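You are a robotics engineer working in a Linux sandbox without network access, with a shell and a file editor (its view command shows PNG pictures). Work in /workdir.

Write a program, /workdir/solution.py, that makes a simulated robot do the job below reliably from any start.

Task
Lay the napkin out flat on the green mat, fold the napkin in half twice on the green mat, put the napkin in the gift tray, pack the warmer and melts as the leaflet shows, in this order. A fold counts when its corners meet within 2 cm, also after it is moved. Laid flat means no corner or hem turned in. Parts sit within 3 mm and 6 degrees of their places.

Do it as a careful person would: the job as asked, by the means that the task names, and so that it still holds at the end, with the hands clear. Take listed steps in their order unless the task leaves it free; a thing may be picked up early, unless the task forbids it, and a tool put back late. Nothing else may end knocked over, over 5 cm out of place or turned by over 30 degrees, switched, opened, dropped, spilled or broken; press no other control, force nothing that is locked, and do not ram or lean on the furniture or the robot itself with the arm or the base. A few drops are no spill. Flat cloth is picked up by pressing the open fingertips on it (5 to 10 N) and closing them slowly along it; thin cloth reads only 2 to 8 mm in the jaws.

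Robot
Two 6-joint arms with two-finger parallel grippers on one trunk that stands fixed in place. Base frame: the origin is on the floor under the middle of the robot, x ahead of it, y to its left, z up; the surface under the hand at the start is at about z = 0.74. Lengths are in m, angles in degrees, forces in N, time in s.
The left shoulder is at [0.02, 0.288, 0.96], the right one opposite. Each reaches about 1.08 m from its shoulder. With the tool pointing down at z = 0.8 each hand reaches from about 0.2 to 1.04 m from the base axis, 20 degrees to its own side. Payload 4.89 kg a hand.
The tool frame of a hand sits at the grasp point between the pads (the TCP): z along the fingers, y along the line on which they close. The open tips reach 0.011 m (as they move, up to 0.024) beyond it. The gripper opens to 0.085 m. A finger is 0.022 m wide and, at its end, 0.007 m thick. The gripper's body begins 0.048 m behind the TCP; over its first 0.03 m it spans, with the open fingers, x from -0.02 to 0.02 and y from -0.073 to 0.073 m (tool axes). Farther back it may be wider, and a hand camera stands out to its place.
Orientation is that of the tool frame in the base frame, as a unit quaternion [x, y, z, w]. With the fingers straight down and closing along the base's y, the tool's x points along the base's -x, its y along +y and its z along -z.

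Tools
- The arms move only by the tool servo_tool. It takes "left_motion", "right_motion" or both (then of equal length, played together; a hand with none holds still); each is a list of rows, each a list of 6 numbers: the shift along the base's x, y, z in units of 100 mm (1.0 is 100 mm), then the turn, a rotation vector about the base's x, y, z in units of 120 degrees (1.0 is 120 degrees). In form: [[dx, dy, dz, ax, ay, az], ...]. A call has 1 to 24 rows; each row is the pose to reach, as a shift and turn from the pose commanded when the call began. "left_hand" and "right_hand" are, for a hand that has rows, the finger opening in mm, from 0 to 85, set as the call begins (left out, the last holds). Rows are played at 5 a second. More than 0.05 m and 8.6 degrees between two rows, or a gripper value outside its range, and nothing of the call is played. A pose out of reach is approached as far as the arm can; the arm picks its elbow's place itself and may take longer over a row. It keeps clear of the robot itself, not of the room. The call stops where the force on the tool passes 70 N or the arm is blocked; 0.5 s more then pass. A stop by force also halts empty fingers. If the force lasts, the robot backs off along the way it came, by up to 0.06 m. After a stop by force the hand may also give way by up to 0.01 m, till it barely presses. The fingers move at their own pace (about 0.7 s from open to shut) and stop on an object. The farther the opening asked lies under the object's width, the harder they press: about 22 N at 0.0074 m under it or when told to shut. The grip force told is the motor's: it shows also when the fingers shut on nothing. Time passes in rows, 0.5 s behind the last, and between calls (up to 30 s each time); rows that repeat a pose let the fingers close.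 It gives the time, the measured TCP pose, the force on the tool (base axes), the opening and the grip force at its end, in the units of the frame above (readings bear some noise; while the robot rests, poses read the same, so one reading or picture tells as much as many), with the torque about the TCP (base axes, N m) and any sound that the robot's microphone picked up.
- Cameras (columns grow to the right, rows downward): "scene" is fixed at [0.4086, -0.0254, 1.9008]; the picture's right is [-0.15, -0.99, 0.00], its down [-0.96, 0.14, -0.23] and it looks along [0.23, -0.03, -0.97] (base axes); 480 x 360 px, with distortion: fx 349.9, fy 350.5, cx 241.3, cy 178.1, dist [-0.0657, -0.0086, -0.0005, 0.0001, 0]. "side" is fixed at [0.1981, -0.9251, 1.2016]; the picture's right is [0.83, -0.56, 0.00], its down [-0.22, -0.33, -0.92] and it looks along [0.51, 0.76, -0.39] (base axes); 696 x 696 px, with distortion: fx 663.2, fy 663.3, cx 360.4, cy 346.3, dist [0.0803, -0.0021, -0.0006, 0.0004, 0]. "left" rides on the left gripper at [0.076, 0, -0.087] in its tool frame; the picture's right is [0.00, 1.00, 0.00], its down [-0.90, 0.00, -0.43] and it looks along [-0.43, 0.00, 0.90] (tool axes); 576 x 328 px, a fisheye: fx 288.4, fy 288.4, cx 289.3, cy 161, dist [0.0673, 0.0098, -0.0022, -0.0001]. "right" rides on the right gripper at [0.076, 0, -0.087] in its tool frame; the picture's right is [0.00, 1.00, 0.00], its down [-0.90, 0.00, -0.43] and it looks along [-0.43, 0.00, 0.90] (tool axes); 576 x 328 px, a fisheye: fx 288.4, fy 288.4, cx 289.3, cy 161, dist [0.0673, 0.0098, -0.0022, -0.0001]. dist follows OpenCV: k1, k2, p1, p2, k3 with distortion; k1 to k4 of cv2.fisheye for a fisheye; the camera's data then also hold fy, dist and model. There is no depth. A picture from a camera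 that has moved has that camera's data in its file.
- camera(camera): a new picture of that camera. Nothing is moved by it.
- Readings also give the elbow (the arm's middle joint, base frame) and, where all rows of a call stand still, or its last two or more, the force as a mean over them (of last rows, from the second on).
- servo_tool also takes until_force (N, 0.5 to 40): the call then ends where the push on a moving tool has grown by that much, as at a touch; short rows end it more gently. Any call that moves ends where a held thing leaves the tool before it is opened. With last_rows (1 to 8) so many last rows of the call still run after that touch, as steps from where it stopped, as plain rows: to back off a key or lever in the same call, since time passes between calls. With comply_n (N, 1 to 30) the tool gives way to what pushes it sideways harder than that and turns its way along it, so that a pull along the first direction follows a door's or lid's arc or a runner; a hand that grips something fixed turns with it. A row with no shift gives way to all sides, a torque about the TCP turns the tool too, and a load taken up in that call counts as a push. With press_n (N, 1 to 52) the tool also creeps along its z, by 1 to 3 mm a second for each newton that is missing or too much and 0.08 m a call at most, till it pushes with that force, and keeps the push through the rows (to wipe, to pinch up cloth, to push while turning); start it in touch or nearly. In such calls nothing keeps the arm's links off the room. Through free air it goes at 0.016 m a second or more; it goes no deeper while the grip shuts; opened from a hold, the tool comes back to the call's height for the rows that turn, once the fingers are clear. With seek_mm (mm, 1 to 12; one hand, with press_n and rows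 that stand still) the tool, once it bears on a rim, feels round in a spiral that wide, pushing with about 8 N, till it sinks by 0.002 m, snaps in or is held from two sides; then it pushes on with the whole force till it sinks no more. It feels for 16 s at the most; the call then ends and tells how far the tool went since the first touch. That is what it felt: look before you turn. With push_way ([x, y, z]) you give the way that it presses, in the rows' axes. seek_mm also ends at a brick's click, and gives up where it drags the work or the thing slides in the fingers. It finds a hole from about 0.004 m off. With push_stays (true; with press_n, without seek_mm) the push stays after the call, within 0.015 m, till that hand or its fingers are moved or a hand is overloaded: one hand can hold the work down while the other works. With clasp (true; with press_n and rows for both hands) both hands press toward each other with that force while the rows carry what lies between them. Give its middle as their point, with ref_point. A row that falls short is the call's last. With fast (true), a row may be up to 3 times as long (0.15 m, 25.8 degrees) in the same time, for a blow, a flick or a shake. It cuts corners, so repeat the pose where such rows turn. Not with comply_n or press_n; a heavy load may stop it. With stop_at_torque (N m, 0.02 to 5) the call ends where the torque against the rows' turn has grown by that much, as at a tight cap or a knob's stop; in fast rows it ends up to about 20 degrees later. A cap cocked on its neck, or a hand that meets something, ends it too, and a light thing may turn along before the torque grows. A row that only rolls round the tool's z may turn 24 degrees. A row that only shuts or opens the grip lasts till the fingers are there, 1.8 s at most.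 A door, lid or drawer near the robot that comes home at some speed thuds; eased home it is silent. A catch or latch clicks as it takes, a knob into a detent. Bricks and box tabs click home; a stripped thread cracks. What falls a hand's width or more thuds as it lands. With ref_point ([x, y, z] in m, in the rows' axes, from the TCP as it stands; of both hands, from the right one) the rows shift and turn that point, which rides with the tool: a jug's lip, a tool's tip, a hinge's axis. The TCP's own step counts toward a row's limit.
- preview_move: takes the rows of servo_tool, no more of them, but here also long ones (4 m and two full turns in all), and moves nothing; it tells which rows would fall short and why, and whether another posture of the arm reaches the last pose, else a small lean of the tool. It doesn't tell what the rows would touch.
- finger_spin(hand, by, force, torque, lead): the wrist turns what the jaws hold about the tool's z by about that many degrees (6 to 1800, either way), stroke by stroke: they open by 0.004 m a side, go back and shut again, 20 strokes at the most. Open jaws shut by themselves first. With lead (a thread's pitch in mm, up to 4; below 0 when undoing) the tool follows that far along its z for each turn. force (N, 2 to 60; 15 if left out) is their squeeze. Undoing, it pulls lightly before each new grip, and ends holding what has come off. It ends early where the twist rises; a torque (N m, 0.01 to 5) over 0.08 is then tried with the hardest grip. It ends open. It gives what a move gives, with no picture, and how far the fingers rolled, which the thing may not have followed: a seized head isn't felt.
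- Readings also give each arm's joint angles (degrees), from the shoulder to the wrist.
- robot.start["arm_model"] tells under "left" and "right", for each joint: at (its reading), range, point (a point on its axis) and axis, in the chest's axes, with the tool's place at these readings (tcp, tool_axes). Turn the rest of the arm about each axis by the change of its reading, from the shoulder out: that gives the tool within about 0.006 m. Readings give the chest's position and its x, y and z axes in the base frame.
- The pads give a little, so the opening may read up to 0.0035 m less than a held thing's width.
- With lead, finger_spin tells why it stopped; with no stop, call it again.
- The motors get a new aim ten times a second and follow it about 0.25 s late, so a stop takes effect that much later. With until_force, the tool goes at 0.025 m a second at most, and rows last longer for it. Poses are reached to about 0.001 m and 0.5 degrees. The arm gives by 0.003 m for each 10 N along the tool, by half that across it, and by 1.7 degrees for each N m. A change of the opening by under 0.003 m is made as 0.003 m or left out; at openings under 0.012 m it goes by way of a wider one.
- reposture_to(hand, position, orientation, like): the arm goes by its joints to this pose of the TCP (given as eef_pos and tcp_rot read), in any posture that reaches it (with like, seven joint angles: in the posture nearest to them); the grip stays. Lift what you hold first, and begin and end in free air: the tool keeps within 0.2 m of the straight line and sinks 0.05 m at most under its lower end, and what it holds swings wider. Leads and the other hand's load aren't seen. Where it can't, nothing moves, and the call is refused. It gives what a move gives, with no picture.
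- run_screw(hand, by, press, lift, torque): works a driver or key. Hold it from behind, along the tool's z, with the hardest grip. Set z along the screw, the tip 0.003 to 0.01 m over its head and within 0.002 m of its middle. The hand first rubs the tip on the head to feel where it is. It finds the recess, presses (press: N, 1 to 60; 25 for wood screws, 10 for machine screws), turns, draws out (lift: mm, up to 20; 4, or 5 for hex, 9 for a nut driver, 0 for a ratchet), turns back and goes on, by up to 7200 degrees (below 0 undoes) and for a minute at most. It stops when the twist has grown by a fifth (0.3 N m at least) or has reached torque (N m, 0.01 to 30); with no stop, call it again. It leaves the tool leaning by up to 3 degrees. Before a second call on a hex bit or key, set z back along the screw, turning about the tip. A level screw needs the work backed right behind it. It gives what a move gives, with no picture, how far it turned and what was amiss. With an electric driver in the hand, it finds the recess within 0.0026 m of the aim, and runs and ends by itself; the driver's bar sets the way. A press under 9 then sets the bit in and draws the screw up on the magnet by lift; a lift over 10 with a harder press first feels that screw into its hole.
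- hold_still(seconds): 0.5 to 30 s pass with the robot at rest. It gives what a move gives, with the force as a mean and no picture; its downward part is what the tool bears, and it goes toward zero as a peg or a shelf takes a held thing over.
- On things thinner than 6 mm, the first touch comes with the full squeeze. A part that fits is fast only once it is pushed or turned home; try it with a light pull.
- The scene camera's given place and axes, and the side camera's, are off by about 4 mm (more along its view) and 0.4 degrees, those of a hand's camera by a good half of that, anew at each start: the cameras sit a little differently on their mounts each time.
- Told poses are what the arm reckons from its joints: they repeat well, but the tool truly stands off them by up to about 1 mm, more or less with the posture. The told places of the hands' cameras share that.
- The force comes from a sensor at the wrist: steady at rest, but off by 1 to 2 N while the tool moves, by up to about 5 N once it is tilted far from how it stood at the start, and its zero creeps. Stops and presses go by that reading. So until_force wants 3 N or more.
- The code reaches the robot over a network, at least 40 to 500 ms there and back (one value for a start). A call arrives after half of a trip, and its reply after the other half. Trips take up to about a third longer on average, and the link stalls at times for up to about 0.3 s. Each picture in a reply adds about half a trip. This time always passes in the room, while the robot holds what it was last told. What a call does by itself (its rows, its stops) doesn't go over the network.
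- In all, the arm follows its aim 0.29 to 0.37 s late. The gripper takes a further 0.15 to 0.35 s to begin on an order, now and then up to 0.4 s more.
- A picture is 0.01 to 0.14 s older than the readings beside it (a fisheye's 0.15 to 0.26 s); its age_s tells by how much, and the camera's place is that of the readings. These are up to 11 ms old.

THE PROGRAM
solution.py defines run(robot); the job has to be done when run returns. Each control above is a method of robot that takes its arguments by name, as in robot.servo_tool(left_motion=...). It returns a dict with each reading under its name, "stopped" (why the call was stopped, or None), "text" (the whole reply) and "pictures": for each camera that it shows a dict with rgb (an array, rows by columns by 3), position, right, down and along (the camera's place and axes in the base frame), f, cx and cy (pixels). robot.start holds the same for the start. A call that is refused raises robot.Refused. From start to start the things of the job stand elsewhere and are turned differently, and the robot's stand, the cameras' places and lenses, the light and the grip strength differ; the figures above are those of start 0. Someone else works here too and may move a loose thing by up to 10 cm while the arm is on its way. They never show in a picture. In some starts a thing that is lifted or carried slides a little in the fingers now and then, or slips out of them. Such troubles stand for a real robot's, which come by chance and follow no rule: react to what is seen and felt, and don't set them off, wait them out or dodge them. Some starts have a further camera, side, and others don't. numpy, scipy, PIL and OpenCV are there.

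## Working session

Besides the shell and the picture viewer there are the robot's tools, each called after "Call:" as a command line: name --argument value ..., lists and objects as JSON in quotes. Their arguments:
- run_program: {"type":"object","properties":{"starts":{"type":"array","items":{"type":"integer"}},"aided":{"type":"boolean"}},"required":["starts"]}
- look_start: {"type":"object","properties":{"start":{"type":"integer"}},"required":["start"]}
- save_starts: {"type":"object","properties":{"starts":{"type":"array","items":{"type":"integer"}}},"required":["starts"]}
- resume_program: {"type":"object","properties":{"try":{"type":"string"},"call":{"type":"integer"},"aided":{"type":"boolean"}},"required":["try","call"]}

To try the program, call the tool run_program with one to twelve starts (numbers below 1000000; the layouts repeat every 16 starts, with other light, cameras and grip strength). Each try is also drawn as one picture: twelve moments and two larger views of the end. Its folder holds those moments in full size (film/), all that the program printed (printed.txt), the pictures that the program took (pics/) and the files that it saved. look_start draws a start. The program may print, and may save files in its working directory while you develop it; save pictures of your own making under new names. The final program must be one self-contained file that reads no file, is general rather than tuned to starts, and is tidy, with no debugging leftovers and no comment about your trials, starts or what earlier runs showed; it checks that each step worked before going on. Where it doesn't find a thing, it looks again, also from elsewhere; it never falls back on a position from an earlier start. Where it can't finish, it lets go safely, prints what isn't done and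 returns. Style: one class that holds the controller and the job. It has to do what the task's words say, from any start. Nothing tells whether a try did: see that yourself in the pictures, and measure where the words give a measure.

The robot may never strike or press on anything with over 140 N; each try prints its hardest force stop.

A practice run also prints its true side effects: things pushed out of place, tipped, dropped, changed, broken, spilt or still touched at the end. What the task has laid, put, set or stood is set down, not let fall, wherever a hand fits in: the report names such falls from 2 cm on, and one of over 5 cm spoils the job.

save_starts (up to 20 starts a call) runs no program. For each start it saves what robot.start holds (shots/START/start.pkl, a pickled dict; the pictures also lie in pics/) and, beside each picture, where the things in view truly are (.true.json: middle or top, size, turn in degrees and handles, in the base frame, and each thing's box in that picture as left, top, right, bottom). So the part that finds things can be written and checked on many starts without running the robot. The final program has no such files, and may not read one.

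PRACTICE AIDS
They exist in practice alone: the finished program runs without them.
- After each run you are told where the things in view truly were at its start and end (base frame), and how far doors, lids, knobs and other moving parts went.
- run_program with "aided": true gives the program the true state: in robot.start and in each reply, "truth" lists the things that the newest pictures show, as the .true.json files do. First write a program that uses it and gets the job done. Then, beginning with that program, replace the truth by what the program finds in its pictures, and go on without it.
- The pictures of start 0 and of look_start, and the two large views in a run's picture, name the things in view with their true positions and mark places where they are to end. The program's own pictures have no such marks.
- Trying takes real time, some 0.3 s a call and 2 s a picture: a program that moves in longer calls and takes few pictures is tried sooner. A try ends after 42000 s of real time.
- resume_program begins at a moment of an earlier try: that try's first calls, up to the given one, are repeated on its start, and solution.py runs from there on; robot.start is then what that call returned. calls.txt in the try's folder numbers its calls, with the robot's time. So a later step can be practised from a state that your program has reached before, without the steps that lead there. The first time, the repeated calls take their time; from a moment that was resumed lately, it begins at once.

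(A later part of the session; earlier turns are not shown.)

```bash
cd /workdir; cat src/a_head.py src/b_motion.py src/g_job.py src/z_dev.py src/x_common.py src/run30.py
```

```text
"""Spread, fold and pack a napkin, then pack a melt warmer and its wax melts into a gift tray."""
from collections import namedtuple
from functools import partial

import cv2
import numpy as np
from scipy import ndimage, optimize
from scipy.spatial.transform import Rotation

HANDS = ("left", "right")
TABLE = 0.74
SHOULDER_Z = 0.96
ARM_AXIS = {"left": np.array([0.06, 0.42]), "right": np.array([0.06, -0.42])}
WRIST_TURN = 173.0     # how far a hand turns either way from the plane of its arm
TIP = 0.023            # how far nearly shut fingertips reach beyond the TCP
MAT = 0.44
NAPKIN = 0.335
INSET = 0.027          # how far from its tip a corner is pinched
NAPKIN_TIME = 1800.0   # the clock time after which the napkin is given up
CELL = 0.0015          # metres per pixel in top views of the mat

# How two hands take an edge. inward: from the way along the edge, left hand to right, to the way into the napkin;
# openings: what the jaws go through; gap: from the edge to the outer fingers; inset: from the edge's end to the
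# left hand (None: the hands stand alike); tilt and apart: see side_by_side.
Sweep = namedtuple("Sweep", "inward openings gap force inset span tilt apart")
HEM_SWEEP = Sweep(90, [0.043], 0.008, 5, 0.013, 0.139, 3.0, (0.0, 0.0))
FOLD_SWEEP = Sweep(-90, [0.038, 0.016], 0.012, 3, None, 0.136, -2.0, (5.0, 13.0))


def unit(degrees):
    return np.array([np.cos(np.radians(degrees)), np.sin(np.radians(degrees))])


def heading(v):
    return float(np.degrees(np.arctan2(v[1], v[0])))


def wrap(degrees, period=360.0):
    return (degrees + period / 2) % period - period / 2


def norm(v):
    return np.linalg.norm(v, axis=-1)


def disc(radius):
    size = 2 * int(round(radius)) + 1
    return cv2.getStructuringElement(cv2.MORPH_ELLIPSE, (size, size))


def project(pic, points):
    """Pixels at which a picture shows points of the base frame."""
    d = np.asarray(points, float) - pic["position"]
    x, y, z = d @ pic["right"], d @ pic["down"], d @ pic["along"]
    k = pic.get("dist", np.zeros(5))
    if pic.get("model") == "fisheye":
        r = np.maximum(np.hypot(x, y), 1e-9)
        t = np.arctan2(r, z)
        s = t * np.polyval([k[3], k[2], k[1], k[0], 1.0], t * t) / r
        u, v = x * s, y * s
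    else:
        a, b = x / np.maximum(z, 1e-3), y / np.maximum(z, 1e-3)
        r2 = np.minimum(a * a + b * b, 1.5)
        s = np.polyval([k[4], k[1], k[0], 1.0], r2)
        u = a * s + 2 * k[2] * a * b + k[3] * (r2 + 2 * a * a)
        v = b * s + k[2] * (r2 + 2 * b * b) + 2 * k[3] * a * b
    return np.stack([u * pic["f"] + pic["cx"], v * pic.get("fy", pic["f"]) + pic["cy"]], -1)


def grid(centre, half_x, half_y, cell):
    """The x and y of every pixel of a top view; rows run along x, columns along y."""
    xs = centre[0] + np.arange(-round(half_x / cell), round(half_x / cell) + 1) * cell
    ys = centre[1] + np.arange(-round(half_y / cell), round(half_y / cell) + 1) * cell
    return np.stack(np.meshgrid(xs, ys, indexing="ij"), -1)


def top_view(pic, xy, z):
    """The picture's colours on the level z, and which of them the camera really sees."""
    uv = project(pic, np.concatenate([xy, np.full(xy.shape[:-1] + (1,), z)], -1)).astype(np.float32)
    seen = cv2.remap(pic["free"], uv[..., 0], uv[..., 1], cv2.INTER_LINEAR) == 255
    rgb = cv2.remap(np.ascontiguousarray(pic["rgb"]), uv[..., 0], uv[..., 1], cv2.INTER_LINEAR)
    return rgb.astype(np.float32), seen


def tints(rgb):
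    """Red over green and green over blue, as logarithms: they hardly change with shade."""
    logs = np.log(rgb + 8.0)
    return logs[..., 0] - logs[..., 1], logs[..., 1] - logs[..., 2]


def terracotta(rgb):
    """Which pixels have the napkin's colour, also where the red is overexposed."""
    red, yellow = tints(rgb)
    return (red > np.interp(rgb[..., 0], [235, 252], [0.4, 0.3])) & (red > 0.75 * yellow)


def largest(mask, weight=None):
    labels, count = ndimage.label(mask)
    if not count:
        return np.zeros(mask.shape, bool)
    sizes = ndimage.sum(mask if weight is None else weight, labels, np.arange(1, count + 1))
    return labels == 1 + np.argmax(sizes)


class GiftPacker:
    """The controller and the job.

    A pose is [x, y, z, yaw, lean x, lean y]. Yaw is the heading of the hand: its camera trails
    and its jaws close across it. Lean is the level way in which the fingers point, in degrees.
    """

    def __init__(self, robot):
        self.robot = robot
        self.now = robot.start
        self.mat = None
        self.twist = {}
        self.tips_tried = []
        self.hems_tried = []
        self.camera_errors = {}
        self.tray = None
        self.loose = {}
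        self.packed = []

    # ------------------------------------------------------------------ motion

    @staticmethod
    def attitude(pose):
        lean = Rotation.from_rotvec([pose[5], -pose[4], 0.0], degrees=True)
        return lean * Rotation.from_euler("yz", [180.0, pose[3]], degrees=True)

    @staticmethod
    def facing(hand, xy):
        """The heading of the arm's plane when the hand is over xy."""
        out = xy - ARM_AXIS[hand]
        offset = np.degrees(np.arcsin(min(0.134 / norm(out), 1.0)))
        return heading(out) + (offset if hand == "left" else -offset)

    def pose(self, hand):
        place, turn = np.array(self.now[hand + "_eef_pos"]), Rotation.from_quat(self.now[hand + "_tcp_rot"])
        along = turn.apply([0.0, 0.0, 1.0])
        lean = along[:2] / max(norm(along[:2]), 1e-9) * np.degrees(np.arccos(np.clip(-along[2], -1, 1)))
        upright = Rotation.from_rotvec([-lean[1], lean[0], 0.0], degrees=True) * turn
        about = self.facing(hand, place[:2]) + self.now[hand + "_joint angles"][-1] * (1 if hand == "left" else -1)
        return np.array([*place, about + wrap(heading(upright.apply([-1.0, 0.0, 0.0])) - about), *lean])

    def width(self, hand):
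        return self.now[hand + "_width"]

    def reaches(self, hand, pose):
        along = self.attitude(pose).apply([0.0, 0.0, 1.0])
        wrist = np.asarray(pose[:3]) - 0.242 * along
        out = wrist[:2] - ARM_AXIS[hand]
        pitch = np.arctan2(along[:2] @ out / norm(out), -along[2])
        radius = np.sqrt(max(out @ out - 0.134 ** 2, 0.0))
        return np.hypot(radius - 0.1 * np.cos(pitch), wrist[2] - 0.1 * np.sin(pitch) - SHOULDER_Z) < 0.802

    def placed(self, xy, z, yaw, lean, ahead=0.0):
        """The pose that puts the point `ahead` of the TCP at xy and z."""
        pose = np.array([*xy, z, yaw, *lean])
        pose[:3] -= self.attitude(pose).apply([0.0, 0.0, ahead])
        return pose

    def aim(self, hand, xy, z, yaw=0.0, lean=(0.0, 0.0), ahead=0.0):
        """Like placed, but where the arm would fall short the hand leans outward as needed."""
        facing, out = self.facing(hand, xy), unit(heading(xy - ARM_AXIS[hand]))
        yaw = np.clip(yaw, facing - WRIST_TURN, facing + WRIST_TURN)
        for more in range(0, 62, 2):
            pose = self.placed(xy, z, yaw, np.asarray(lean) + more * out, ahead)
            if self.reaches(hand, pose):
                break
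        return pose

    def raised(self, hand, z):
        pose = self.pose(hand)
        return self.aim(hand, pose[:2], max(z, pose[2]), pose[3], pose[4:])

    def call(self, name, **arguments):
        self.now = getattr(self.robot, name)(**arguments)
        return self.now["stopped"]

    def go(self, paths, speed=0.24, grip=None, **options):
        """Take the hands through lists of poses together. Returns why the move stopped, or None."""
        paths = {hand: [self.pose(hand), *np.atleast_2d(path)] for hand, path in paths.items()}
        count = max(len(path) for path in paths.values())
        paths = {hand: np.array(path + path[-1:] * (count - len(path))) for hand, path in paths.items()}
        spans = np.full(count - 1, 1e-3)
        for path in paths.values():
            turns = Rotation.concatenate([self.attitude(pose) for pose in path])
            steps = np.diff(path, axis=0)
            angles = np.maximum(np.degrees((turns[1:] * turns[:-1].inv()).magnitude()), norm(steps[:, 3:]))
            spans = np.maximum(spans, np.maximum(norm(steps[:, :3]) / speed, angles / 40.0))
        knots = np.concatenate([[0.0], np.cumsum(spans)])
        pace = np.ones(int(np.ceil(knots[-1] / 0.2)) + (knots[-1] > 0.3))
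        pace[[0, -1]] = 0.5
        times = np.cumsum(pace) / pace.sum() * knots[-1]
        poses = {hand: np.array([np.interp(times, knots, column) for column in path.T]).T
                 for hand, path in paths.items()}
        origin = {hand: path[0] for hand, path in paths.items()}
        for part in np.array_split(np.arange(len(times)), -(-len(times) // 24)):
            arguments = dict(options)
            for hand in paths:
                back = self.attitude(origin[hand]).inv()
                arguments[hand + "_motion"] = [
                    [*((pose[:3] - origin[hand][:3]) * 10).tolist(),
                     *((self.attitude(pose) * back).as_rotvec(degrees=True) / 120).tolist()]
                    for pose in poses[hand][part]]
                if grip and hand in grip:
                    arguments[hand + "_hand"] = float(grip[hand])
                origin[hand] = poses[hand][part[-1]]
            if self.call("servo_tool", **arguments):
                return self.now["stopped"]
        short = max(norm(self.pose(hand)[:3] - path[-1, :3]) for hand, path in paths.items())
        return "fell short" if short > 0.015 else None

    def stay(self, hands, rows=1, grip=None, **options):
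        """Rows that stand still: to open, shut or press."""
        for hand in hands:
            options[hand + "_motion"] = [[0.0] * 6] * rows
            if grip is not None:
                options[hand + "_hand"] = float(grip)
        return self.call("servo_tool", **options)

    def look(self, camera):
        return self.unmasked(camera, self.robot.camera(camera=camera)["pictures"][camera])

    def unmasked(self, camera, pic):
        """The picture with "free" added: the pixels that the camera's own fingers do not cover."""
        free = np.full(pic["rgb"].shape[:2], 255, np.uint8)
        if camera in HANDS:
            pose, half = self.pose(camera), self.width(camera) / 2
            tip = 0.027 - 0.014 * (half / 0.0425) ** 3
            for side in (-1, 1):
                for x, ys, zs in ((0.013, (-0.003, 0.011), (-0.03, tip)), (0.018, (0.0, 0.018), (-0.04, tip - 0.022)),
                                  (0.022, (-0.006, 0.034), (-0.06, tip - 0.036))):
                    box = [(sx * x, side * (half + y), z) for sx in (-1, 1) for y in ys for z in zs]
                    pixels = project(pic, pose[:3] + self.attitude(pose).apply(box))
                    cv2.fillConvexPoly(free, cv2.convexHull(pixels.astype(np.int32)), 0)
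        lab = cv2.cvtColor(np.asarray(pic["rgb"], np.float32) / 255, cv2.COLOR_RGB2Lab) * np.float32([0.7, 1, 1])
        pic = dict(pic, free=free, lab=cv2.GaussianBlur(lab, (0, 0), 0.7))
        return nudged(pic, self.camera_errors[camera]) if camera in self.camera_errors else pic


    # ------------------------------------------------------------------ the job

    def find_mat(self):
        pics = [self.unmasked(camera, self.robot.start["pictures"][camera]) for camera in ("scene", "left")]
        for xy in ((0.55, 0.15), (0.7, 0.35), (0.7, 0.0)):
            self.mat = self.spot_mat(pics)
            if self.mat is not None:
                return True
            pics.append(self.view(np.array(xy), 1.15, 0, "left"))
        return False

    def get_bearings(self):
        """Find the mat and the tray, and learn how both hand cameras sit."""
        if not self.find_mat():
            return False
        self.go({"left": self.park("left")})
        if not self.find_tray():
            return False
        self.go({"right": [self.raised("right", 0.95), self.aim("right", self.on_mat(-0.2, -0.62), 1.0)]})
        self.fit_sockets("left")
        return True

    def pack_napkin(self):
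        """Spread, fold and stow the napkin. Each look at it decides what comes next."""
        folds = None
        while self.now["clock"] < NAPKIN_TIME:
            cloth = self.survey()
            if cloth is None:
                folds = None
                if not self.fetch():
                    return False
                continue
            slack = np.interp(self.now["clock"], [400, 900], [0.0, 0.005])
            before, folds = folds, 0 if self.is_flat(cloth, slack) else None
            for times in (1, 2):
                if before in (times - 1, times) and self.is_folded(cloth, times, slack):
                    folds = times
            self.describe(cloth, folds)
            if folds is None:
                done = self.spread(cloth)
            elif folds < 2:
                self.hems_tried = []
                done = self.double_back(cloth) if folds else self.drape(cloth)
            else:
                done = self.find_tray() and self.stow(cloth)
                if done and self.is_stowed(0.23):
                    return True
            if not done:
                self.note("abandon", shot=True)
                self.abandon()
        return False

    def clear_hands(self):
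        self.go({hand: [self.raised(hand, 0.9), self.park(hand)] for hand in HANDS})

    def work(self):
        steps = {"finding the mat and the tray": self.get_bearings, "the napkin": self.pack_napkin,
                 "finding the sockets": self.find_tray}
        steps.update({"the " + name: partial(self.pack, name) for name in PARTS})
        try:
            for name, step in list(steps.items()):
                if not step():
                    break
                del steps[name]
        except self.robot.Refused as refusal:
            print("The robot refused a move:", refusal)
            self.put_down()
        if self.mat is not None:
            self.clear_hands()
        print("Not done: " + ", ".join(steps) if steps else "The gift tray is packed.")

    def put_down(self):
        """Lower whatever a hand still holds until it touches, and let it go."""
        for hand in HANDS:
            if self.now[hand + "_grasp_force"] > 2:
                pose = self.pose(hand)
                self.go({hand: pose + (TABLE + TIP - pose[2]) * UP}, speed=0.025, until_force=5)
                self.stay([hand], grip=min(1000 * self.width(hand) + 12, 85))


def run(robot):
    GiftPacker(robot).work()


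import time, json, os
class Dev(GiftPacker):
    CAP=5400; STEPS=[]; BACK=0.037; IRON=True
    STROKE=[(0.016,0.01,0.0),(0.024,0.022,0.004),(0.035,0.02,0.01),(0.042,0.013,0.014),(0.046,0.006,0.016)]
    def __init__(self, robot):
        super().__init__(robot); self.t0=time.time(); self.k=0; self.truth=robot.start.get('truth'); self.logf=open('log.txt','w'); self.released=None; self.npic=0
    def w(self,*a): print(f"[{time.time()-self.t0:.0f}s c{self.now['clock']}]",*a,file=self.logf,flush=True)
    def call(self,name,**a):
        if time.time()-self.t0>self.CAP: raise TimeoutError
        r=super().call(name,**a); n=self.now
        self.w('  ',name,{k:(len(v) if k.endswith('motion') else v) for k,v in a.items()},'STOP '+str(r) if r else '',*[f"|{h[0]} {np.round(self.pose(h),4).tolist()[:3]}{np.round(self.pose(h)[3:]).tolist()} F{n[h+'_ft_force']} w{n[h+'_width']} g{n[h+'_grasp_force']}" for h in HANDS if h+'_motion' in a])
        known=('clock','left','right','chest')
        for line in n['text'].split('\n'):
            if not line.startswith(known): self.w('      TEXT',line[:300])
        return r
    def look(self,camera):
        r=self.robot.camera(camera=camera); self.truth=r.get('truth') or self.truth; self.npic+=1
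        self.w('   look',camera,self.npic); self.pic=self.unmasked(camera,r['pictures'][camera])
        with open('truth.txt','a') as f: print(json.dumps({'cam':camera,'n':self.npic,'pos':list(self.pic['position']),'truth':r.get('truth'),'mat':None if self.mat is None else list(self.mat),**{h:[list(self.pose(h)),self.width(h)] for h in HANDS}}),file=f)
        return self.pic
    def shots(self,hands=HANDS):
        for h in hands: self.look(h)
    def true(self,name):
        for t in self.truth or []:
            if t['name']==name and 'top' not in t: return t
    def describe(self,cloth,folds):
        corners,(sides,stray)=self.corners(cloth),self.measure(cloth)
        self.note(f"SEEN {folds} "+" ".join("%.1f"%c["flaw"] for c in corners)+f" {np.round(sides*1000).astype(int)} {stray:.3f}",cloth,[c["tip"] for c in corners])
    def note(self,text,cloth=None,marks=(),side=False,shot=False):
        if shot: self.shots()
        if side:
            try: self.look('side')
            except Exception: self.look('scene')
        n=self.true('napkin'); self.k+=1
        self.w(f'N{self.k}',text,'' if cloth is None else f"area {cloth['area']:.4f}",'' if not n else f"TRUE open {n['lies_open']} top {n['top_z']} "+str(np.round((np.array(n['own_corners'])-[*self.mat,TABLE])*1000).astype(int).tolist()))
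        if cloth is not None:
            im=cloth['rgb'].astype(np.uint8).copy(); o=cloth['xy'][0,0]
            px=lambda p:(int((p[1]-o[1])/CELL),int((p[0]-o[0])/CELL))
            for p in marks: cv2.circle(im,px(p),7,(0,0,255),2)
            if n:
                for p in n['own_corners']: cv2.circle(im,px(p),3,(0,255,255),-1)
            im=np.ascontiguousarray(im[::-1,::-1][50:,40:]); cv2.putText(im,text[:30],(3,50),0,0.7,(255,255,255),2)
            cv2.imwrite(f'n{self.k:02d}.png',im[...,::-1])
TN={'tealight':'beeswax tealight','warmer':'melt warmer','dish':'warmer dish',**{k+' melt':k+' wax melt' for k in ('red','pink','orange','purple','green')}}
def _report(self,name,what,state,*more):
    t=self.true(TN[name])
    self.w('P',name,what,None if state is None else f"{np.round(state[:3]*1000,1).tolist()} tilt {tilt_of(state):.0f}",*more,'' if not t else f"TRUE {t['centre']} {t['tilt']}"+('' if state is None else f" err {np.round((state[:3]-t['centre'])*1000,1).tolist()}"))
Dev.report=_report; Dev.OFF={}
def _go(self,paths,speed=0.24,grip=None,**o):
    r=GiftPacker.go(self,paths,speed,grip,**o)
    for h,p in paths.items():
        d=self.pose(h)-np.atleast_2d(p)[-1]
        if not r and (norm(d[:3])>0.004 or norm(d[3:])>2.5): self.w('SHORT',h,np.round(d,3).tolist())
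    return r
Dev.go=_go
def start_no(): return int(os.getcwd().split('start')[-1].split('_')[0].split('/')[0]) if 'start' in os.getcwd() else 0

def reach(w): return 0.0245-0.057*(0.9954-np.sqrt(1-(w/114-0.096)**2))
def tn(c,text,cam='scene'):
    c.look(cam); c.note(text)
def tc(c): return np.array(c.true('napkin')['own_corners'])[:,:2]
def pair(c,mid,up,line,span,pitch,lean=(0,0),ahead=TIP,yaws=None):
    """hands on a line that runs from the left hand to the right one"""
    out={}
    for h,s,way,p in (('left',-1,line,pitch[0]),('right',1,line+180,pitch[1])):
        now=c.pose(h)[3] if yaws is None else yaws[h]
        out[h]=c.aim(h,mid+s*span/2*unit(line),TABLE+up+0.011*abs(np.sin(np.radians(p))),now+wrap(way-now,180),p*unit(way)+lean,ahead)
    return out
def shift(c,v,dz=0.0,**k):
    row=[[*(v*10).tolist(),dz*10,0,0,0]]
    return c.call('servo_tool',left_motion=row,right_motion=row,**k)
def scoop(c,a,b,inward,deep,gap,tilt,pitch,yaws,force=4,steps=1):
    """a, b: points of the fold for left and right; inward: way into the cloth"""
    line=heading(b-a); span=norm(b-a); w=(deep+gap)*1000; u=unit(inward); mid=(a+b)/2+(deep-gap)/2*u
    c.go({h:[c.raised(h,0.84),p] for h,p in pair(c,mid,0.05,line,span,pitch,tilt*u,yaws=yaws).items()},grip=dict.fromkeys(HANDS,w))
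    c.go(pair(c,mid,0.005,line,span,pitch,tilt*u),0.15); c.bear_down(HANDS,force); c.shots()
    if steps>1:
        shift(c,u*(w-16)/2000,left_hand=16.0,right_hand=16.0,press_n=force); w=16; c.shots()
    shift(c,u*(w/2000-0.002),left_hand=0.0,right_hand=0.0,press_n=force); c.shots(); c.note('scooped')
def scoop2(c,a,b,inward,deep,gap,tilt,pitch,yaws,force=4,mid_w=36,more=5):
    line=heading(b-a); span=norm(b-a); w=(deep+gap)*1000; u=unit(inward); mid=(a+b)/2+(deep-gap)/2*u
    c.go({h:[c.raised(h,0.84),p] for h,p in pair(c,mid,0.05,line,span,pitch,tilt*u,yaws=yaws).items()},grip=dict.fromkeys(HANDS,w))
    c.go(pair(c,mid,0.004+reach(w)-TIP,line,span,pitch,tilt*u),0.15); c.bear_down(HANDS,force); c.shots()
    shift(c,u*(w-mid_w)/2000,left_hand=float(mid_w),right_hand=float(mid_w),press_n=force); c.shots(); c.note('half')
    row=[[*(u*(mid_w/2000-0.004)*10).tolist(),0,more*u[1]/120,-more*u[0]/120,0]]
    c.call('servo_tool',left_motion=row,right_motion=row,left_hand=0.0,right_hand=0.0,press_n=force); c.shots(); c.note('scooped')
def gather(c,hands,w,force=3.2,step=4.5):
    c.bear_down(hands,force)
    for o in np.linspace(w,13,int(round((w-13)/step))+1)[1:]: c.stay(hands,grip=o,press_n=force)
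    c.stay(hands,grip=0,press_n=force)
def smooth(c,hands,w,way,force=3.2,steps=4):
    """open under press while the inner finger stays put"""
    c.bear_down(hands,force)
    for o in np.linspace(14,w,steps):
        a={}
        for h in hands:
            a[h+'_motion']=[[*(unit(way)*(o/1000-c.width(h))*5).tolist(),0,0,0,0]]; a[h+'_hand']=float(o)
        c.call('servo_tool',press_n=force,**a)
def tipat(c,h,xy,up,way,pitch=0.0,w=0.0):
    now=c.pose(h)[3]
    return c.aim(h,xy,TABLE+up+0.011*abs(np.sin(np.radians(pitch))),now+wrap(way-now,180),pitch*unit(way),reach(w) if w else TIP)
def probe(c,poses):
    a={}
    for h,p in poses.items():
        o=c.pose(h); a[h+'_motion']=[[*((p[:3]-o[:3])*10).tolist(),*((c.attitude(p)*c.attitude(o).inv()).as_rotvec(degrees=True)/120).tolist()]]
    try: return c.robot.preview_move(**a)['text'][:200]
    except Exception as e: return repr(e)
def plough(c,edges,inward,deep,stack,pitch,yaws,force=5,gap=0.008,step=0.007):
    """edges: hand -> point of the edge"""
    u=unit(inward)
    def geo(h,w,lift):
        th=np.arcsin(min(lift/(w+0.007),0.2)); p=pitch[h]
        return c.aim(h,edges[h]+(deep-w/2)*u,TABLE+(w/2+0.007)*np.sin(th)+0.011*abs(np.sin(np.radians(p))),yaws[h],np.degrees(th)*u+p*unit(yaws[h]),reach(w*1000))
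    w0=deep+gap; P={h:geo(h,w0,stack+0.0005) for h in edges}; up=lambda z: np.array([0,0,z,0,0,0])
    if c.go({h:[c.raised(h,0.84),P[h]+up(0.04)] for h in edges},grip=dict.fromkeys(edges,w0*1000)): return False
    c.go({h:P[h]+up(0.002) for h in edges},0.15); c.bear_down(edges,force)
    ws=list(np.linspace(w0,0.013,int(round((w0-0.013)/step))+1)[1:])+[0.004]
    for k,w in enumerate(ws):
        a={}
        for h in edges:
            Q=geo(h,w,stack+0.0005+0.0002*k)
            a[h+'_motion']=[[*((Q[:3]-P[h][:3])*10).tolist(),*((c.attitude(Q)*c.attitude(P[h]).inv()).as_rotvec(degrees=True)/120).tolist()]]; a[h+'_hand']=float(w*1000*(w>0.01)); P[h]=Q
        c.call('servo_tool',press_n=force,**a)
        if k==1: c.look('left'); c.note('half')
    c.shots(); c.note('ploughed')
    return True
def variant(c,j):
    c.LEAN=(0,15,30)[j//2%3]; c.SHORT={0:0.025,15:0.021,30:0.017}[c.LEAN]; c.SHAKE=j//6%2
    c.WAYS=[0,0] if j%2 else {0:[-90,-77],15:[-86,-71],30:[-81,-65]}[c.LEAN]
    c.w('VAR',c.LEAN,c.WAYS,c.SHAKE)
def run(robot):
    c=Dev(robot); c.fits=[]; c.CAP=4500; variant(c,start_no()-76)
    try: c.w('END',c.get_bearings() and c.pack_napkin())
    except TimeoutError: print('cap')
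```

```bash
cd /workdir; cat src/d_cloth.py
```

```text
    # ------------------------------------------------------------------ handling the napkin

    def on_mat(self, x, y):
        return self.mat + (x, y)

    def park(self, hand):
        return self.aim(hand, self.on_mat(-0.12, 0.27) if hand == "left" else self.on_mat(-0.17, -0.44), 1.0)

    def survey(self):
        """Look down on the whole mat with the left hand, the right one out of the way."""
        self.go({"left": [self.raised("left", 0.86), self.aim("left", self.on_mat(-0.11, 0.02), 1.17)],
                 "right": [self.raised("right", 0.86), self.park("right")]}, grip=dict.fromkeys(HANDS, 85))
        return self.see_cloth(self.look("left"))

    def right_view(self):
        """Look at the near half of the mat with the right hand, while the left one holds the napkin."""
        self.go({"right": [self.raised("right", 0.86), self.aim("right", self.on_mat(-0.19, -0.12), 1.02, 30)]},
                grip={"right": 85})
        return self.see_cloth(self.look("right"))

    def fingers(self, hand, xy, up, yaw, lean=(0.0, 0.0), opening=0.0):
        """The pose with the fingertips over xy and their lowest corner `up` above the mat."""
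        pose = self.aim(hand, xy, TABLE + up, yaw, lean, finger_reach(opening))
        return pose + np.abs(self.attitude(pose).as_matrix()[2, :2]) @ (0.011, opening / 2 + 0.007) * UP

    def pinch_pose(self, hand, xy, up, yaw):
        """Fingertips level over xy; to reach, the hand leans along its heading and turns outward."""
        out = heading(xy - ARM_AXIS[hand])
        for share in np.linspace(0.0, 1.0, 10):
            way = yaw + share * wrap(out - yaw, 180)
            for slant in np.arange(0, 14 + 20 * share, 2) * np.sign(unit(way) @ unit(out)):
                pose = self.placed(xy, TABLE + up + 0.011 * abs(np.sin(np.radians(slant))), way, slant * unit(way), TIP)
                if self.reaches(hand, pose + 0.07 * UP):
                    return pose
        return pose

    def awkward(self, hand, xy, inward):
        """From 0 up: how badly a hand gets at a place, for its reach and for the leaflet."""
        pose = self.pinch_pose(hand, xy, 0.0, inward)
        by_leaflet = xy[0] > self.mat[0] + 0.17 and xy[1] < self.mat[1] - 0.1
        return abs(wrap(pose[3] - inward, 180)) / 30 + norm(pose[4:]) / 40 + 2 * by_leaflet

    def hover(self, spots, turn=0.0):
        """Open the jaws over spots of the napkin. spots: hand -> (xy, way in which the cloth will leave).

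        turn is how far the hands will have to turn afterwards.
        """
        poses = {}
        for hand, (xy, inward) in spots.items():
            facing = self.facing(hand, xy)
            options = [facing + wrap(inward + flip - facing) for flip in (0, 180)]
            yaw = min(options, key=lambda yaw: max(abs(yaw - facing), abs(yaw + turn - facing), 160))
            poses[hand] = [self.raised(hand, 0.85), self.pinch_pose(hand, xy, 0.075, yaw)]
        return not self.go(poses, grip=dict.fromkeys(spots, 38))

    def nip(self, spots):
        """From hovering, press the open fingertips on the spots and shut them. Returns the hands that got nothing."""
        yaws = {hand: self.pose(hand)[3] + wrap(inward - self.pose(hand)[3], 180) for hand, (_, inward) in spots.items()}
        self.go({hand: self.pinch_pose(hand, xy, 0.005, yaws[hand]) for hand, (xy, _) in spots.items()}, speed=0.15)
        self.bear_down(spots, 6)
        self.stay(spots, grip=0, press_n=6)
        for hand, (_, inward) in spots.items():
            self.twist[hand] = inward - self.pose(hand)[3]
        return self.empty(spots)

    def pinch(self, targets, inset, turn=0.0, corner=True):
        """Pinch the napkin up at points of its outline. targets: hand -> (point, way into the napkin)."""
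        for deeper in (0.0, 0.008):
            spots = {hand: (point + inset * unit(inward), inward) for hand, (point, inward) in targets.items()}
            if not self.hover(spots, turn):
                return False
            for hand, (point, inward) in targets.items():
                cloth = self.see_cloth(self.look(hand))
                near = np.zeros((0, 2)) if cloth is None else cloth["outline"][norm(cloth["outline"] - point) < 0.028]
                if len(near) < 8:
                    return False
                point = near[np.argmin(near @ unit(inward) if corner else norm(near - point))]
                spots[hand] = (point + (inset + deeper) * unit(inward), inward)
            targets = {hand: targets[hand] for hand in self.nip(spots)}
            if not targets:
                return True
            self.let_go(targets)
        return False

    def bear_down(self, hands, force):
        for _ in range(4):
            self.stay(hands, 3, press_n=force)
            if all(self.now[hand + "_ft_force"][2] > 0.7 * force for hand in hands):
                break

    def holds(self, hand, thinnest=0.0003):
        return thinnest < self.width(hand) < 0.018 and self.now[hand + "_grasp_force"] > 1.2

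    def empty(self, hands):
        """The hands that have shut on next to nothing, once their fingers have come to rest."""
        if any(self.now[hand + "_grasp_force"] < 5 for hand in hands):
            self.stay(hands)
        return [hand for hand in hands if not self.holds(hand, 0.0011)]

    def holding(self, hand, xy, up, inward):
        """A pose with the fingertips `up` over xy and the held cloth leaving them along inward."""
        now = self.pose(hand)[3]
        aside = 200 * max(xy[1] - 0.24, 0.0) * (hand == "right")
        return self.aim(hand, xy, TABLE + up, now + wrap(inward - self.twist[hand] - now), (0.0, aside), TIP)

    def abreast(self, middle, up, way, span, splay=45):
        """Poses for both hands on one edge of the napkin, which lies square to way."""
        side = 1 if -135 < wrap(way) <= 45 else -1
        return {hand: self.holding(hand, middle + sign * span / 2 * unit(way + 90), up, way - sign * splay)
                for hand, sign in (("left", side), ("right", -side))}

    def carry(self, stations, speed=0.22):
        """Take the napkin through stations; tells whether the hands still hold it."""
        stopped = self.go({hand: [station[hand] for station in stations] for hand in stations[0]}, speed=speed)
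        return not stopped and all(self.holds(hand) for hand in stations[0])

    def grip_point(self, hand):
        pose = self.pose(hand)
        return pose[:3] + self.attitude(pose).apply([0.0, 0.0, TIP])

    def grip_middle(self):
        return (self.grip_point("left")[:2] + self.grip_point("right")[:2]) / 2

    def span(self):
        return norm(self.grip_point("left")[:2] - self.grip_point("right")[:2])

    def tension(self):
        across = unit(heading(self.grip_point("left") - self.grip_point("right")))
        return (np.array(self.now["right_ft_force"]) - self.now["left_ft_force"])[:2] @ across / 2

    def tauten(self, station, span, most, step):
        """Move the hands apart until the cloth between them pulls. station: span -> poses. Returns the span then."""
        while self.tension() < 0.8 and span < most:
            span = min(span + step, most)
            if not self.carry([station(span)]):
                return None
        return span

    def let_go(self, hands):
        self.stay(hands, grip=36)
        self.go({hand: self.raised(hand, 0.85) for hand in hands})

    def smooth_corners(self):
        """Open the jaws on the held corners and stroke those outward."""
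        self.bear_down(HANDS, 3)
        self.stay(HANDS, grip=30, press_n=3)
        poses = {hand: self.pose(hand) for hand in HANDS}
        self.go({hand: pose - np.pad(0.02 * unit(pose[3] + self.twist[hand]), (0, 4)) for hand, pose in poses.items()},
                0.03, press_n=3)
        self.go({hand: self.raised(hand, 0.85) for hand in HANDS})

    def abandon(self):
        """Lay whatever is still held down on the mat."""
        lifted = [hand for hand in HANDS if self.holds(hand) and self.pose(hand)[2] > TABLE + 0.08]
        others = [hand for hand in HANDS if hand not in lifted]
        if others:
            self.let_go(others)
        if lifted:
            poses = {hand: self.pose(hand) for hand in lifted}
            middle = np.mean([pose[:2] for pose in poses.values()], 0)
            if others:
                self.go({others[0]: [self.raised(others[0], 0.9), self.park(others[0])]})
            self.go({hand: [self.raised(hand, TABLE + 0.4)]
                     + [self.aim(hand, pose[:2] - middle + self.on_mat(x, 0.02), TABLE + up, pose[3])
                        for x, up in ((-0.18, 0.4), (0.08, 0.04))] for hand, pose in poses.items()})
            self.let_go(lifted)

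    # ------------------------------------------------------------------ spreading the napkin

    def trail(self, cloth, tip):
        """Hang the napkin by a tip in front of the table and draw it back over the edge.

        Its lowest corner is wiped out straight and ends nearest to the robot.
        """
        inward, fill = self.inward_at(cloth, tip)
        facing = self.facing("left", self.mat)
        yaw = facing + wrap(inward - facing)
        turn = min((wrap(-160 - inward) + more for more in (-360, 0, 360)),
                   key=lambda turn: min(max(abs(yaw + flip - facing), abs(yaw + flip + turn - facing), 160)
                                        for flip in (-180, 0, 180)) + abs(turn) / 1000)
        self.note("tip", cloth, [tip])
        if not self.pinch({"left": (tip, inward)}, 0.027 if fill > 0.2 else 0.034, turn):
            return False
        yaw = self.pose("left")[3]

        def at(xy, up, share=1.0):
            return {"left": self.aim("left", xy, TABLE + up, yaw + share * turn, ahead=TIP)}

        brink = self.on_mat(-0.35, -0.1)
        return (self.carry([at(tip + 0.04 * unit(inward), 0.15, 0.0), at(self.on_mat(-0.1, -0.04), 0.47, 0.0)])
                and self.carry([at(brink, 0.47), at(brink, 0.21)])
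                and self.carry([at(self.on_mat(-0.15, -0.08), 0.2), at(self.on_mat(0.11, 0.04), 0.09),
                                at(self.on_mat(0.23, 0.12), 0.015)]))

    def open_up(self, cloth):
        """From any heap to a napkin that lies roughly square."""
        def bluntness(point):
            inward, fill = self.inward_at(cloth, point)
            return fill + 0.1 * self.awkward("left", point, inward) + 0.3 * sum(norm(point - old) < 0.04 for old in self.tips_tried)

        tip = min(cloth["outline"][::4], key=bluntness)
        self.tips_tried.append(tip)
        for _ in range(4):
            if not self.trail(cloth, tip):
                return False
            cloth, grip = self.right_view(), self.grip_point("left")[:2]
            if cloth is None:
                return False
            tip = cloth["outline"][np.argmax(norm(cloth["outline"] - grip))]
            self.note(f"trail L={norm(tip - grip):.3f}", cloth, [tip])
            if norm(tip - grip) > 0.4:
                break
            self.let_go(["left"])
            self.go({"right": self.park("right")})
        else:
            return False

        ring = cloth["outline"][np.abs(norm(cloth["outline"] - tip) - 0.095) < 0.002]
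        hem = ring[np.argmin(ring @ unit(heading(grip - tip) + 90))]
        if not self.pinch({"right": (hem, self.inward_at(cloth, hem, 0.03)[0])}, 0.015, corner=False):
            return False
        span = self.span() - 0.005

        def at(x, up):
            return self.abreast(self.on_mat(x, span / 2 - 0.14), up, 0, span, splay=80)

        if not (self.carry([{hand: self.raised(hand, 0.9) for hand in HANDS}, at(-0.1, 0.31)])
                and self.carry([at(-0.34, 0.31), at(-0.34, 0.19)])
                and self.carry([at(-0.17, 0.18), at(0.07, 0.04), at(0.11, 0.012)])):
            return False
        line = heading(self.grip_point("left") - self.grip_point("right"))
        self.let_go(["right"])
        cloth, grip = self.right_view(), self.grip_point("left")[:2]
        if cloth is None:
            return False
        tip = cloth["outline"][np.argmax(cloth["outline"] @ unit(line + 90))]
        self.note(f"corner d={norm(tip - grip):.3f}", cloth, [tip])
        return (0.22 < norm(tip - grip) < 0.35 and self.pinch({"right": (tip, self.inward_at(cloth, tip)[0])}, INSET)
                and self.lay(0, min(self.span(), 0.275)))

    def lay(self, way, span):
        """With two neighbouring corners held, hang the napkin and lay it out along x."""
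        high = self.on_mat(-0.03, 0.0)
        if not self.carry([{hand: self.raised(hand, 0.86) for hand in HANDS}, self.abreast(high, 0.34, way, span)]):
            return False
        span = self.tauten(lambda wide: self.abreast(high, 0.34, way, wide), span, NAPKIN + 0.003 - 1.41 * INSET, 0.007)
        if span is None:
            return False
        self.note(f"hang span {span:.3f}", side=True)

        def at(x, up):
            return self.abreast(self.on_mat(x, 0.0 if way else 0.02), up, way, span)

        if way:
            laid = (self.carry([at(-0.34, 0.34), at(-0.34, 0.24)])
                    and self.carry([at(-0.15, 0.22), at(0.075, 0.05), at(0.115, 0.008)]))
        else:
            laid = (self.carry([at(0.17, 0.315)])
                    and self.carry([at(0.15, 0.29), at(0.06, 0.245), at(-0.15, 0.04), at(-0.172, 0.006)]))
        if laid:
            self.smooth_corners()
        return laid

    @staticmethod
    def hem_targets(corners, first):
        """Which hand takes which end of the hem that runs from the corner `first` to the next one."""
        one, other = corners[first]["tip"], corners[(first + 1) % 4]["tip"]
        way = heading(other - one) + 90
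        ends = [(one, way - 45), (other, way + 45)]
        return dict(zip(HANDS, ends[::-1] if first in (1, 2) else ends))

    def spread(self, cloth):
        """One step toward a flat napkin: lay it again by its best hem, or open it up from a tip."""
        corners, (sides, _) = self.corners(cloth), self.measure(cloth)

        def doubt(first):
            targets = self.hem_targets(corners, first).items()
            return (min(corners[first]["flaw"], 2) + min(corners[(first + 1) % 4]["flaw"], 2)
                    + abs(sides[first] - NAPKIN) / 0.02 + max(sides[first - 2] - min(sides[first - 1], sides[first - 3]) - 0.02, 0) / 0.02
                    + 0.7 * self.hems_tried.count(first) + 0.3 * (first > 0)
                    + sum(self.awkward(hand, point + 0.03 * unit(inward), inward) for hand, (point, inward) in targets))

        first = min(range(4), key=doubt)
        if cloth["area"] > 0.062 and sides[first] > 0.24 and len(self.hems_tried) < (5 if cloth["area"] > 0.09 else 3):
            self.hems_tried.append(first)
            self.w("hem", first, [round(doubt(k), 1) for k in range(4)])
            return (self.pinch(self.hem_targets(corners, first), INSET, 90 * (first % 2))
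                    and self.lay(180 * (first in (1, 2)), min(self.span(), 0.29)))
        self.hems_tried = []
        return self.open_up(cloth)

    # ------------------------------------------------------------------ folding and stowing the napkin

    def drape(self, cloth):
        """The first fold: pinch both ends of the middle line, let the halves hang together and draw them down."""
        corners = self.corners(cloth)
        hems = {"left": corners[2:], "right": corners[:2]}

        def spots():
            far, near = (np.mean([corner["tip"] for corner in hems[hand]], 0) + (0.0, 0.0035) for hand in HANDS)
            line = heading(near - far)
            return {"left": (far + 0.02 * unit(line), line), "right": (near - 0.02 * unit(line), line + 180)}

        if not self.hover(spots()):
            return False
        for hand in HANDS:
            seen = self.see_cloth(self.look(hand))
            hems[hand] = [seen and self.corner_near(seen, corner["tip"], corner["inward"], 0.025) for corner in hems[hand]]
            if not all(hems[hand]):
                return False
        if max(norm(old["tip"] - new["tip"]) for old, new in zip(corners, hems["right"] + hems["left"])) > 0.012:
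            self.note("raised corner")
            return self.spread(self.survey() or cloth)
        self.note("tips " + str([np.round((k["tip"] - self.mat) * 1000).astype(int).tolist() for h in HANDS for k in hems[h]]))
        if self.nip(spots()):
            return False
        start, span = self.grip_middle(), self.span() + 0.004
        goal = self.on_mat(-0.025, np.interp(self.mat[1], [0.15, 0.25], [-0.1, -0.13]))

        def at(origin, left, up, wide=None):
            return self.abreast(origin + (0.0, left), up, -90, wide or span, splay=90)

        if not self.carry([at(start, 0.0, 0.06, self.span()), at(start, 0.0, 0.19), at(goal, 0.215, 0.19)], 0.15):
            return False
        span = self.tauten(lambda wide: at(goal, 0.215, 0.19, wide), span, span + 0.016, 0.004)
        self.note(f"hang {span}", side=True)
        if span is not None and self.SHAKE:
            self.rock(at(goal, 0.215, 0.215, span - 0.002), span)
            self.carry([at(goal, 0.215, 0.19)])
            self.note("rocked", side=True)
        if span is None or not self.carry([at(goal, 0.205, 0.16), at(goal, 0.135, 0.135), at(goal, 0.09, 0.1),
                                           at(goal, 0.0, 0.011)], 0.14):
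            return False
        self.stay(HANDS, grip=24)
        self.carry([at(goal, -0.04, 0.009), at(goal, -0.045, 0.09)], 0.12)
        return True

    def side_by_side(self, middle, up, line, span, tilt=0.0, opening=0.0, apart=(0.0, 0.0)):
        """Poses for both hands on a line from left to right, their jaws closing across it and tilted ahead.

        The wrists lean apart by two angles. To keep a tilt, a hand that would fall short leans along the line.
        """
        poses = {}
        for hand, side, yaw, least in zip(HANDS, (-1, 1), (line, line + 180), apart):
            for pitch in least + np.arange(0, 22 if tilt else 1, 2):
                lean = tilt * unit(line + 90) + pitch * unit(yaw)
                poses[hand] = self.fingers(hand, middle + side * span / 2 * unit(line), up, yaw, lean, opening)
                if np.allclose(poses[hand][4:], lean):
                    break
        return poses

    def ends_seen(self, ends, inward, within=0.0):
        """The left and the right end of an edge again, each from the hand that is over it. None if not there.

        Ends that are known only roughly are first sought `within` that distance.
        """
        across, found = unit(heading(ends[1] - ends[0])), []
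        for hand, end, side in zip(HANDS, ends, (1, -1)):
            cloth, ways = self.see_cloth(self.look(hand)), np.array([side * across, unit(inward)])
            corner = cloth and self.corner_near(cloth, end, heading(ways.sum(0)), within or 0.028)
            if not corner:
                self.note("ends not seen " + hand, cloth, [end])
                return None
            found.append(self.square_corner(cloth, corner["tip"] if within else end, ways))
        self.note("ends " + str(np.round((np.array([*ends, *found]) - self.mat) * 1000, 1).tolist()))
        return np.array(found)

    def with_inner_fingers_still(self, opening, inward, **options):
        """Change the opening of both hands so that the fingers on the napkin's side keep their place."""
        for hand in HANDS:
            shift = (self.width(hand) - max(opening, 0.004)) / 2 * unit(inward)
            options[hand + "_motion"] = [[*(10 * shift).tolist(), 0.0, 0.0, 0.0, 0.0]]
            options[hand + "_hand"] = 1000 * opening
        self.call("servo_tool", **options)

    def sweep(self, ends, sweep):
        """Pin the napkin with one finger of each hand and sweep all layers of an edge up against that finger.

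        Returns where the edge's ends lay, first the one at the left hand, or None.
        """
        def line():
            return wrap(heading(ends[1] - ends[0]) + 90) - 90

        def at(up):
            opening = sweep.openings[0]
            inset = sweep.inset or (norm(ends[1] - ends[0]) - sweep.span) / 2
            middle = (ends[0] + (inset + sweep.span / 2) * unit(line())
                      + (opening / 2 - sweep.gap) * unit(line() + sweep.inward))
            return self.side_by_side(middle, up, line(), sweep.span, sweep.tilt, opening, sweep.apart)

        if self.go({hand: [self.raised(hand, 0.88), pose + 0.07 * UP, pose] for hand, pose in at(0.05).items()},
                   grip=dict.fromkeys(HANDS, 1000 * sweep.openings[0])):
            return None
        ends = self.ends_seen(ends, line() + sweep.inward)
        if ends is None or self.go(at(0.003), 0.15):
            return None
        self.bear_down(HANDS, sweep.force)
        for opening in [*sweep.openings[1:], 0.0]:
            self.with_inner_fingers_still(opening, line() + sweep.inward, press_n=sweep.force)
        self.stay(HANDS, 3)
        empty = self.empty(HANDS)
        self.note(f"swept {self.width('left')} {self.width('right')}", shot=True)
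        return None if empty else ends

    def double_back(self, cloth):
        """The second fold: hang the napkin by its near end, lay the other end down and bring the held one back on it.

        The fold comes to face the tray, as far as the left wrist turns.
        """
        near = self.sweep(np.array([corner["tip"] for corner in self.corners(cloth)[:2]]), HEM_SWEEP)
        if near is None:
            return False
        start, span, line = self.grip_middle(), self.span(), heading(near[1] - near[0])
        from_left = (start - near[0]) @ unit(line)
        way = np.interp(self.mat[1], [0.1, 0.3], self.WAYS)
        tail = self.on_mat(-0.095, -0.085) - NAPKIN / 4 * unit(way)

        def lifted(ahead, up):
            return self.side_by_side(start + ahead * unit(line + 90), up, line, span)

        def held(middle, up, line, tilt=0.0):
            share = np.clip(-(line + 90) / 60, 0.0, 1.0)
            return self.side_by_side(middle, up, line, span - 0.003 * share, tilt, apart=(5 * share, 13 * share))

        def swung(share):
            return held(start + share * (tail - 0.048 * unit(way) - start) + 0.07 * (1 - share) * unit(line + 90),
                        0.345, line + share * (way - 90 - line))

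        def laid(ahead, up):
            return held(tail + ahead * unit(way), up, way - 90)

        def landed(ahead, up, share=1.0):
            line = wrap(heading(ends[1] - ends[0]) + 90) - 90
            return held(ends[0] + from_left * unit(line) + (ahead + self.SHORT) * unit(line + 90), up, line, share * self.LEAN)

        if not self.carry([lifted(0.01, 0.025), lifted(0.04, 0.06), lifted(0.09, 0.1)], 0.14):
            return False
        below = self.see_cloth(self.look("left"))
        self.note("lifted", below)
        if below is not None and (((below["outline"] - near[0]) @ unit(line + 90)) < 0.045).sum() > 40:
            self.carry([lifted(0.04, 0.06), lifted(0.01, 0.025), lifted(0.0, 0.008)], 0.16)
            return False
        if not self.carry([lifted(0.1, 0.2), swung(0.0)], 0.18):
            return False
        self.note("hang", side=True)
        if self.SHAKE:
            self.rock(swung(0.0), span)
            self.note("rocked", side=True)
        if not self.carry([swung(share) for share in np.linspace(0.25, 1, 4)], 0.18):
            return False
        self.note("turned", side=True)
        if not self.carry([laid(-0.038, 0.31), laid(0.042, 0.283), laid(0.102, 0.235), laid(0.252, 0.1)], 0.16):
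            return False
        self.note("laid", side=True)
        if not self.carry([laid(0.202, 0.115), laid(0.122, 0.11), laid(0.085, 0.09)], 0.14):
            return False
        ends = self.ends_seen(tail + np.outer([-1, 1], NAPKIN / 4 * unit(way - 90)), way, 0.06)
        if ends is None or not self.carry([landed(0.028, 0.05, 0.5)], 0.1):
            return False
        again = self.ends_seen(ends, heading(ends[1] - ends[0]) + 90)
        ends = ends if again is None else again
        if not self.carry([landed(0.008, 0.025), landed(0.0, 0.011)], 0.08):
            return False
        self.note("down", shot=True)
        self.stay(HANDS, grip=34)
        self.note("opened", shot=True)
        self.go({hand: [self.pose(hand) - np.pad(self.attitude(self.pose(hand)).apply([0.0, 0.0, 0.06]), (0, 3))]
                 for hand in HANDS}, 0.1)
        return True

    def rock(self, poses, span):
        """Tilt the held edge to and fro, less each time, so that the hanging layers settle alike."""
        middle = np.pad((poses["left"][:2] + poses["right"][:2]) / 2, (0, 4))
        stations = []
        for angle in np.radians([12, -12, 8, -5, 2, 0]):
            stations.append({hand: pose + side * span / 2 * np.sin(angle) * UP
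                             - (1 - np.cos(angle)) * (pose - middle) * (1, 1, 0, 0, 0, 0)
                             for (hand, pose), side in zip(poses.items(), (1, -1))})
        return self.carry(stations, 0.28 * span)

    def stow(self, cloth):
        """Take the folded napkin by the edge that faces the tray and draw it over the rim into the bay."""
        ends = self.sweep(np.array([corner["tip"] for corner in self.corners(cloth)[2:0:-1]]), FOLD_SWEEP)
        if ends is None:
            return False
        start, span, line = self.grip_middle(), self.span(), heading(ends[0] - ends[1])
        square = np.degrees(self.tray[5])

        def held(middle, up, share, more=0.0):
            return self.side_by_side(middle, up, line + share * (square - line) - 180, span,
                                     apart=np.add(FOLD_SWEEP.apart, (0.0, more)))

        def over_bay(left, up, share=1.0):
            middle = self.on_tray(BAY + 0.004, left)
            reach = norm(middle + (span / 2, 0.0) - ARM_AXIS["left"])
            return held(middle, up, share, np.interp(reach, [0.9, 0.99], [0.0, 12.0]))

        if not self.carry([held(start - 0.015 * unit(line + 90), 0.012, 0.1), over_bay(0.145, 0.054, 0.7),
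                           over_bay(0.06, 0.054)], 0.1):
            return False
        self.note("over", side=True)
        if not self.carry([over_bay(-0.046, 0.036), over_bay(-0.066, 0.026)], 0.08):
            return False
        self.note("landed", side=True, shot=True)
        self.with_inner_fingers_still(0.026, square + 90)
        self.go({hand: self.pose(hand) + 0.09 * UP for hand in HANDS}, 0.12)
        return True

    def is_stowed(self, widest):
        """Whether the napkin lies within the bay as a square that is no wider than widest."""
        bay, turn = self.on_tray(BAY, 0.0), np.degrees(self.tray[5])
        self.go({"left": self.park("left")})
        self.go({"right": self.aim("right", bay - (0.02, 0.0), 0.98)}, grip={"right": 85})
        xy = grid(bay, 0.17, 0.17, CELL)
        mask = largest(self.napkin_mask(self.watch(), xy, TABLE + 0.022))
        if mask.sum() * CELL ** 2 < 0.7 * (NAPKIN / 2) ** 2:
            self.note("stowed: not seen")
            return False
        sides = np.array(cv2.minAreaRect(xy[mask].astype(np.float32) * 1000)[1]) / 1000
        farthest = np.abs((xy[mask] - bay) @ np.column_stack([unit(turn), unit(turn + 90)])).max()
        self.note(f"stowed {np.round(sides * 1000)} {farthest:.3f}", side=True)
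        return sides.max() < widest and farthest < 0.116

    def fetch(self):
        """Find the napkin where it is off the mat and bring it back."""
        self.go({"left": [self.raised("left", 0.9), self.park("left")]})
        for pic in self.overviews():
            xy = grid(self.on_mat(-0.05, -0.35), 0.24, 0.35, CELL)
            depth = ndimage.distance_transform_edt(self.napkin_mask(pic, xy, TABLE + 0.025)) * CELL
            if depth.max() > 0.025:
                break
        else:
            return False
        spot = xy.reshape(-1, 2)[np.argmax(depth)]
        self.move(self.raised("right", 0.95), self.pinch_pose("right", spot, 0.08, 0), opening=0.05)
        self.move(self.pinch_pose("right", spot, 0.0, 0), speed=0.025, until_force=4)
        self.bear_down(["right"], 8)
        self.stay(["right"], grip=0, press_n=8)
        if not self.empty(["right"]):
            self.move(self.raised("right", 0.9))
        self.abandon()
        return True
```

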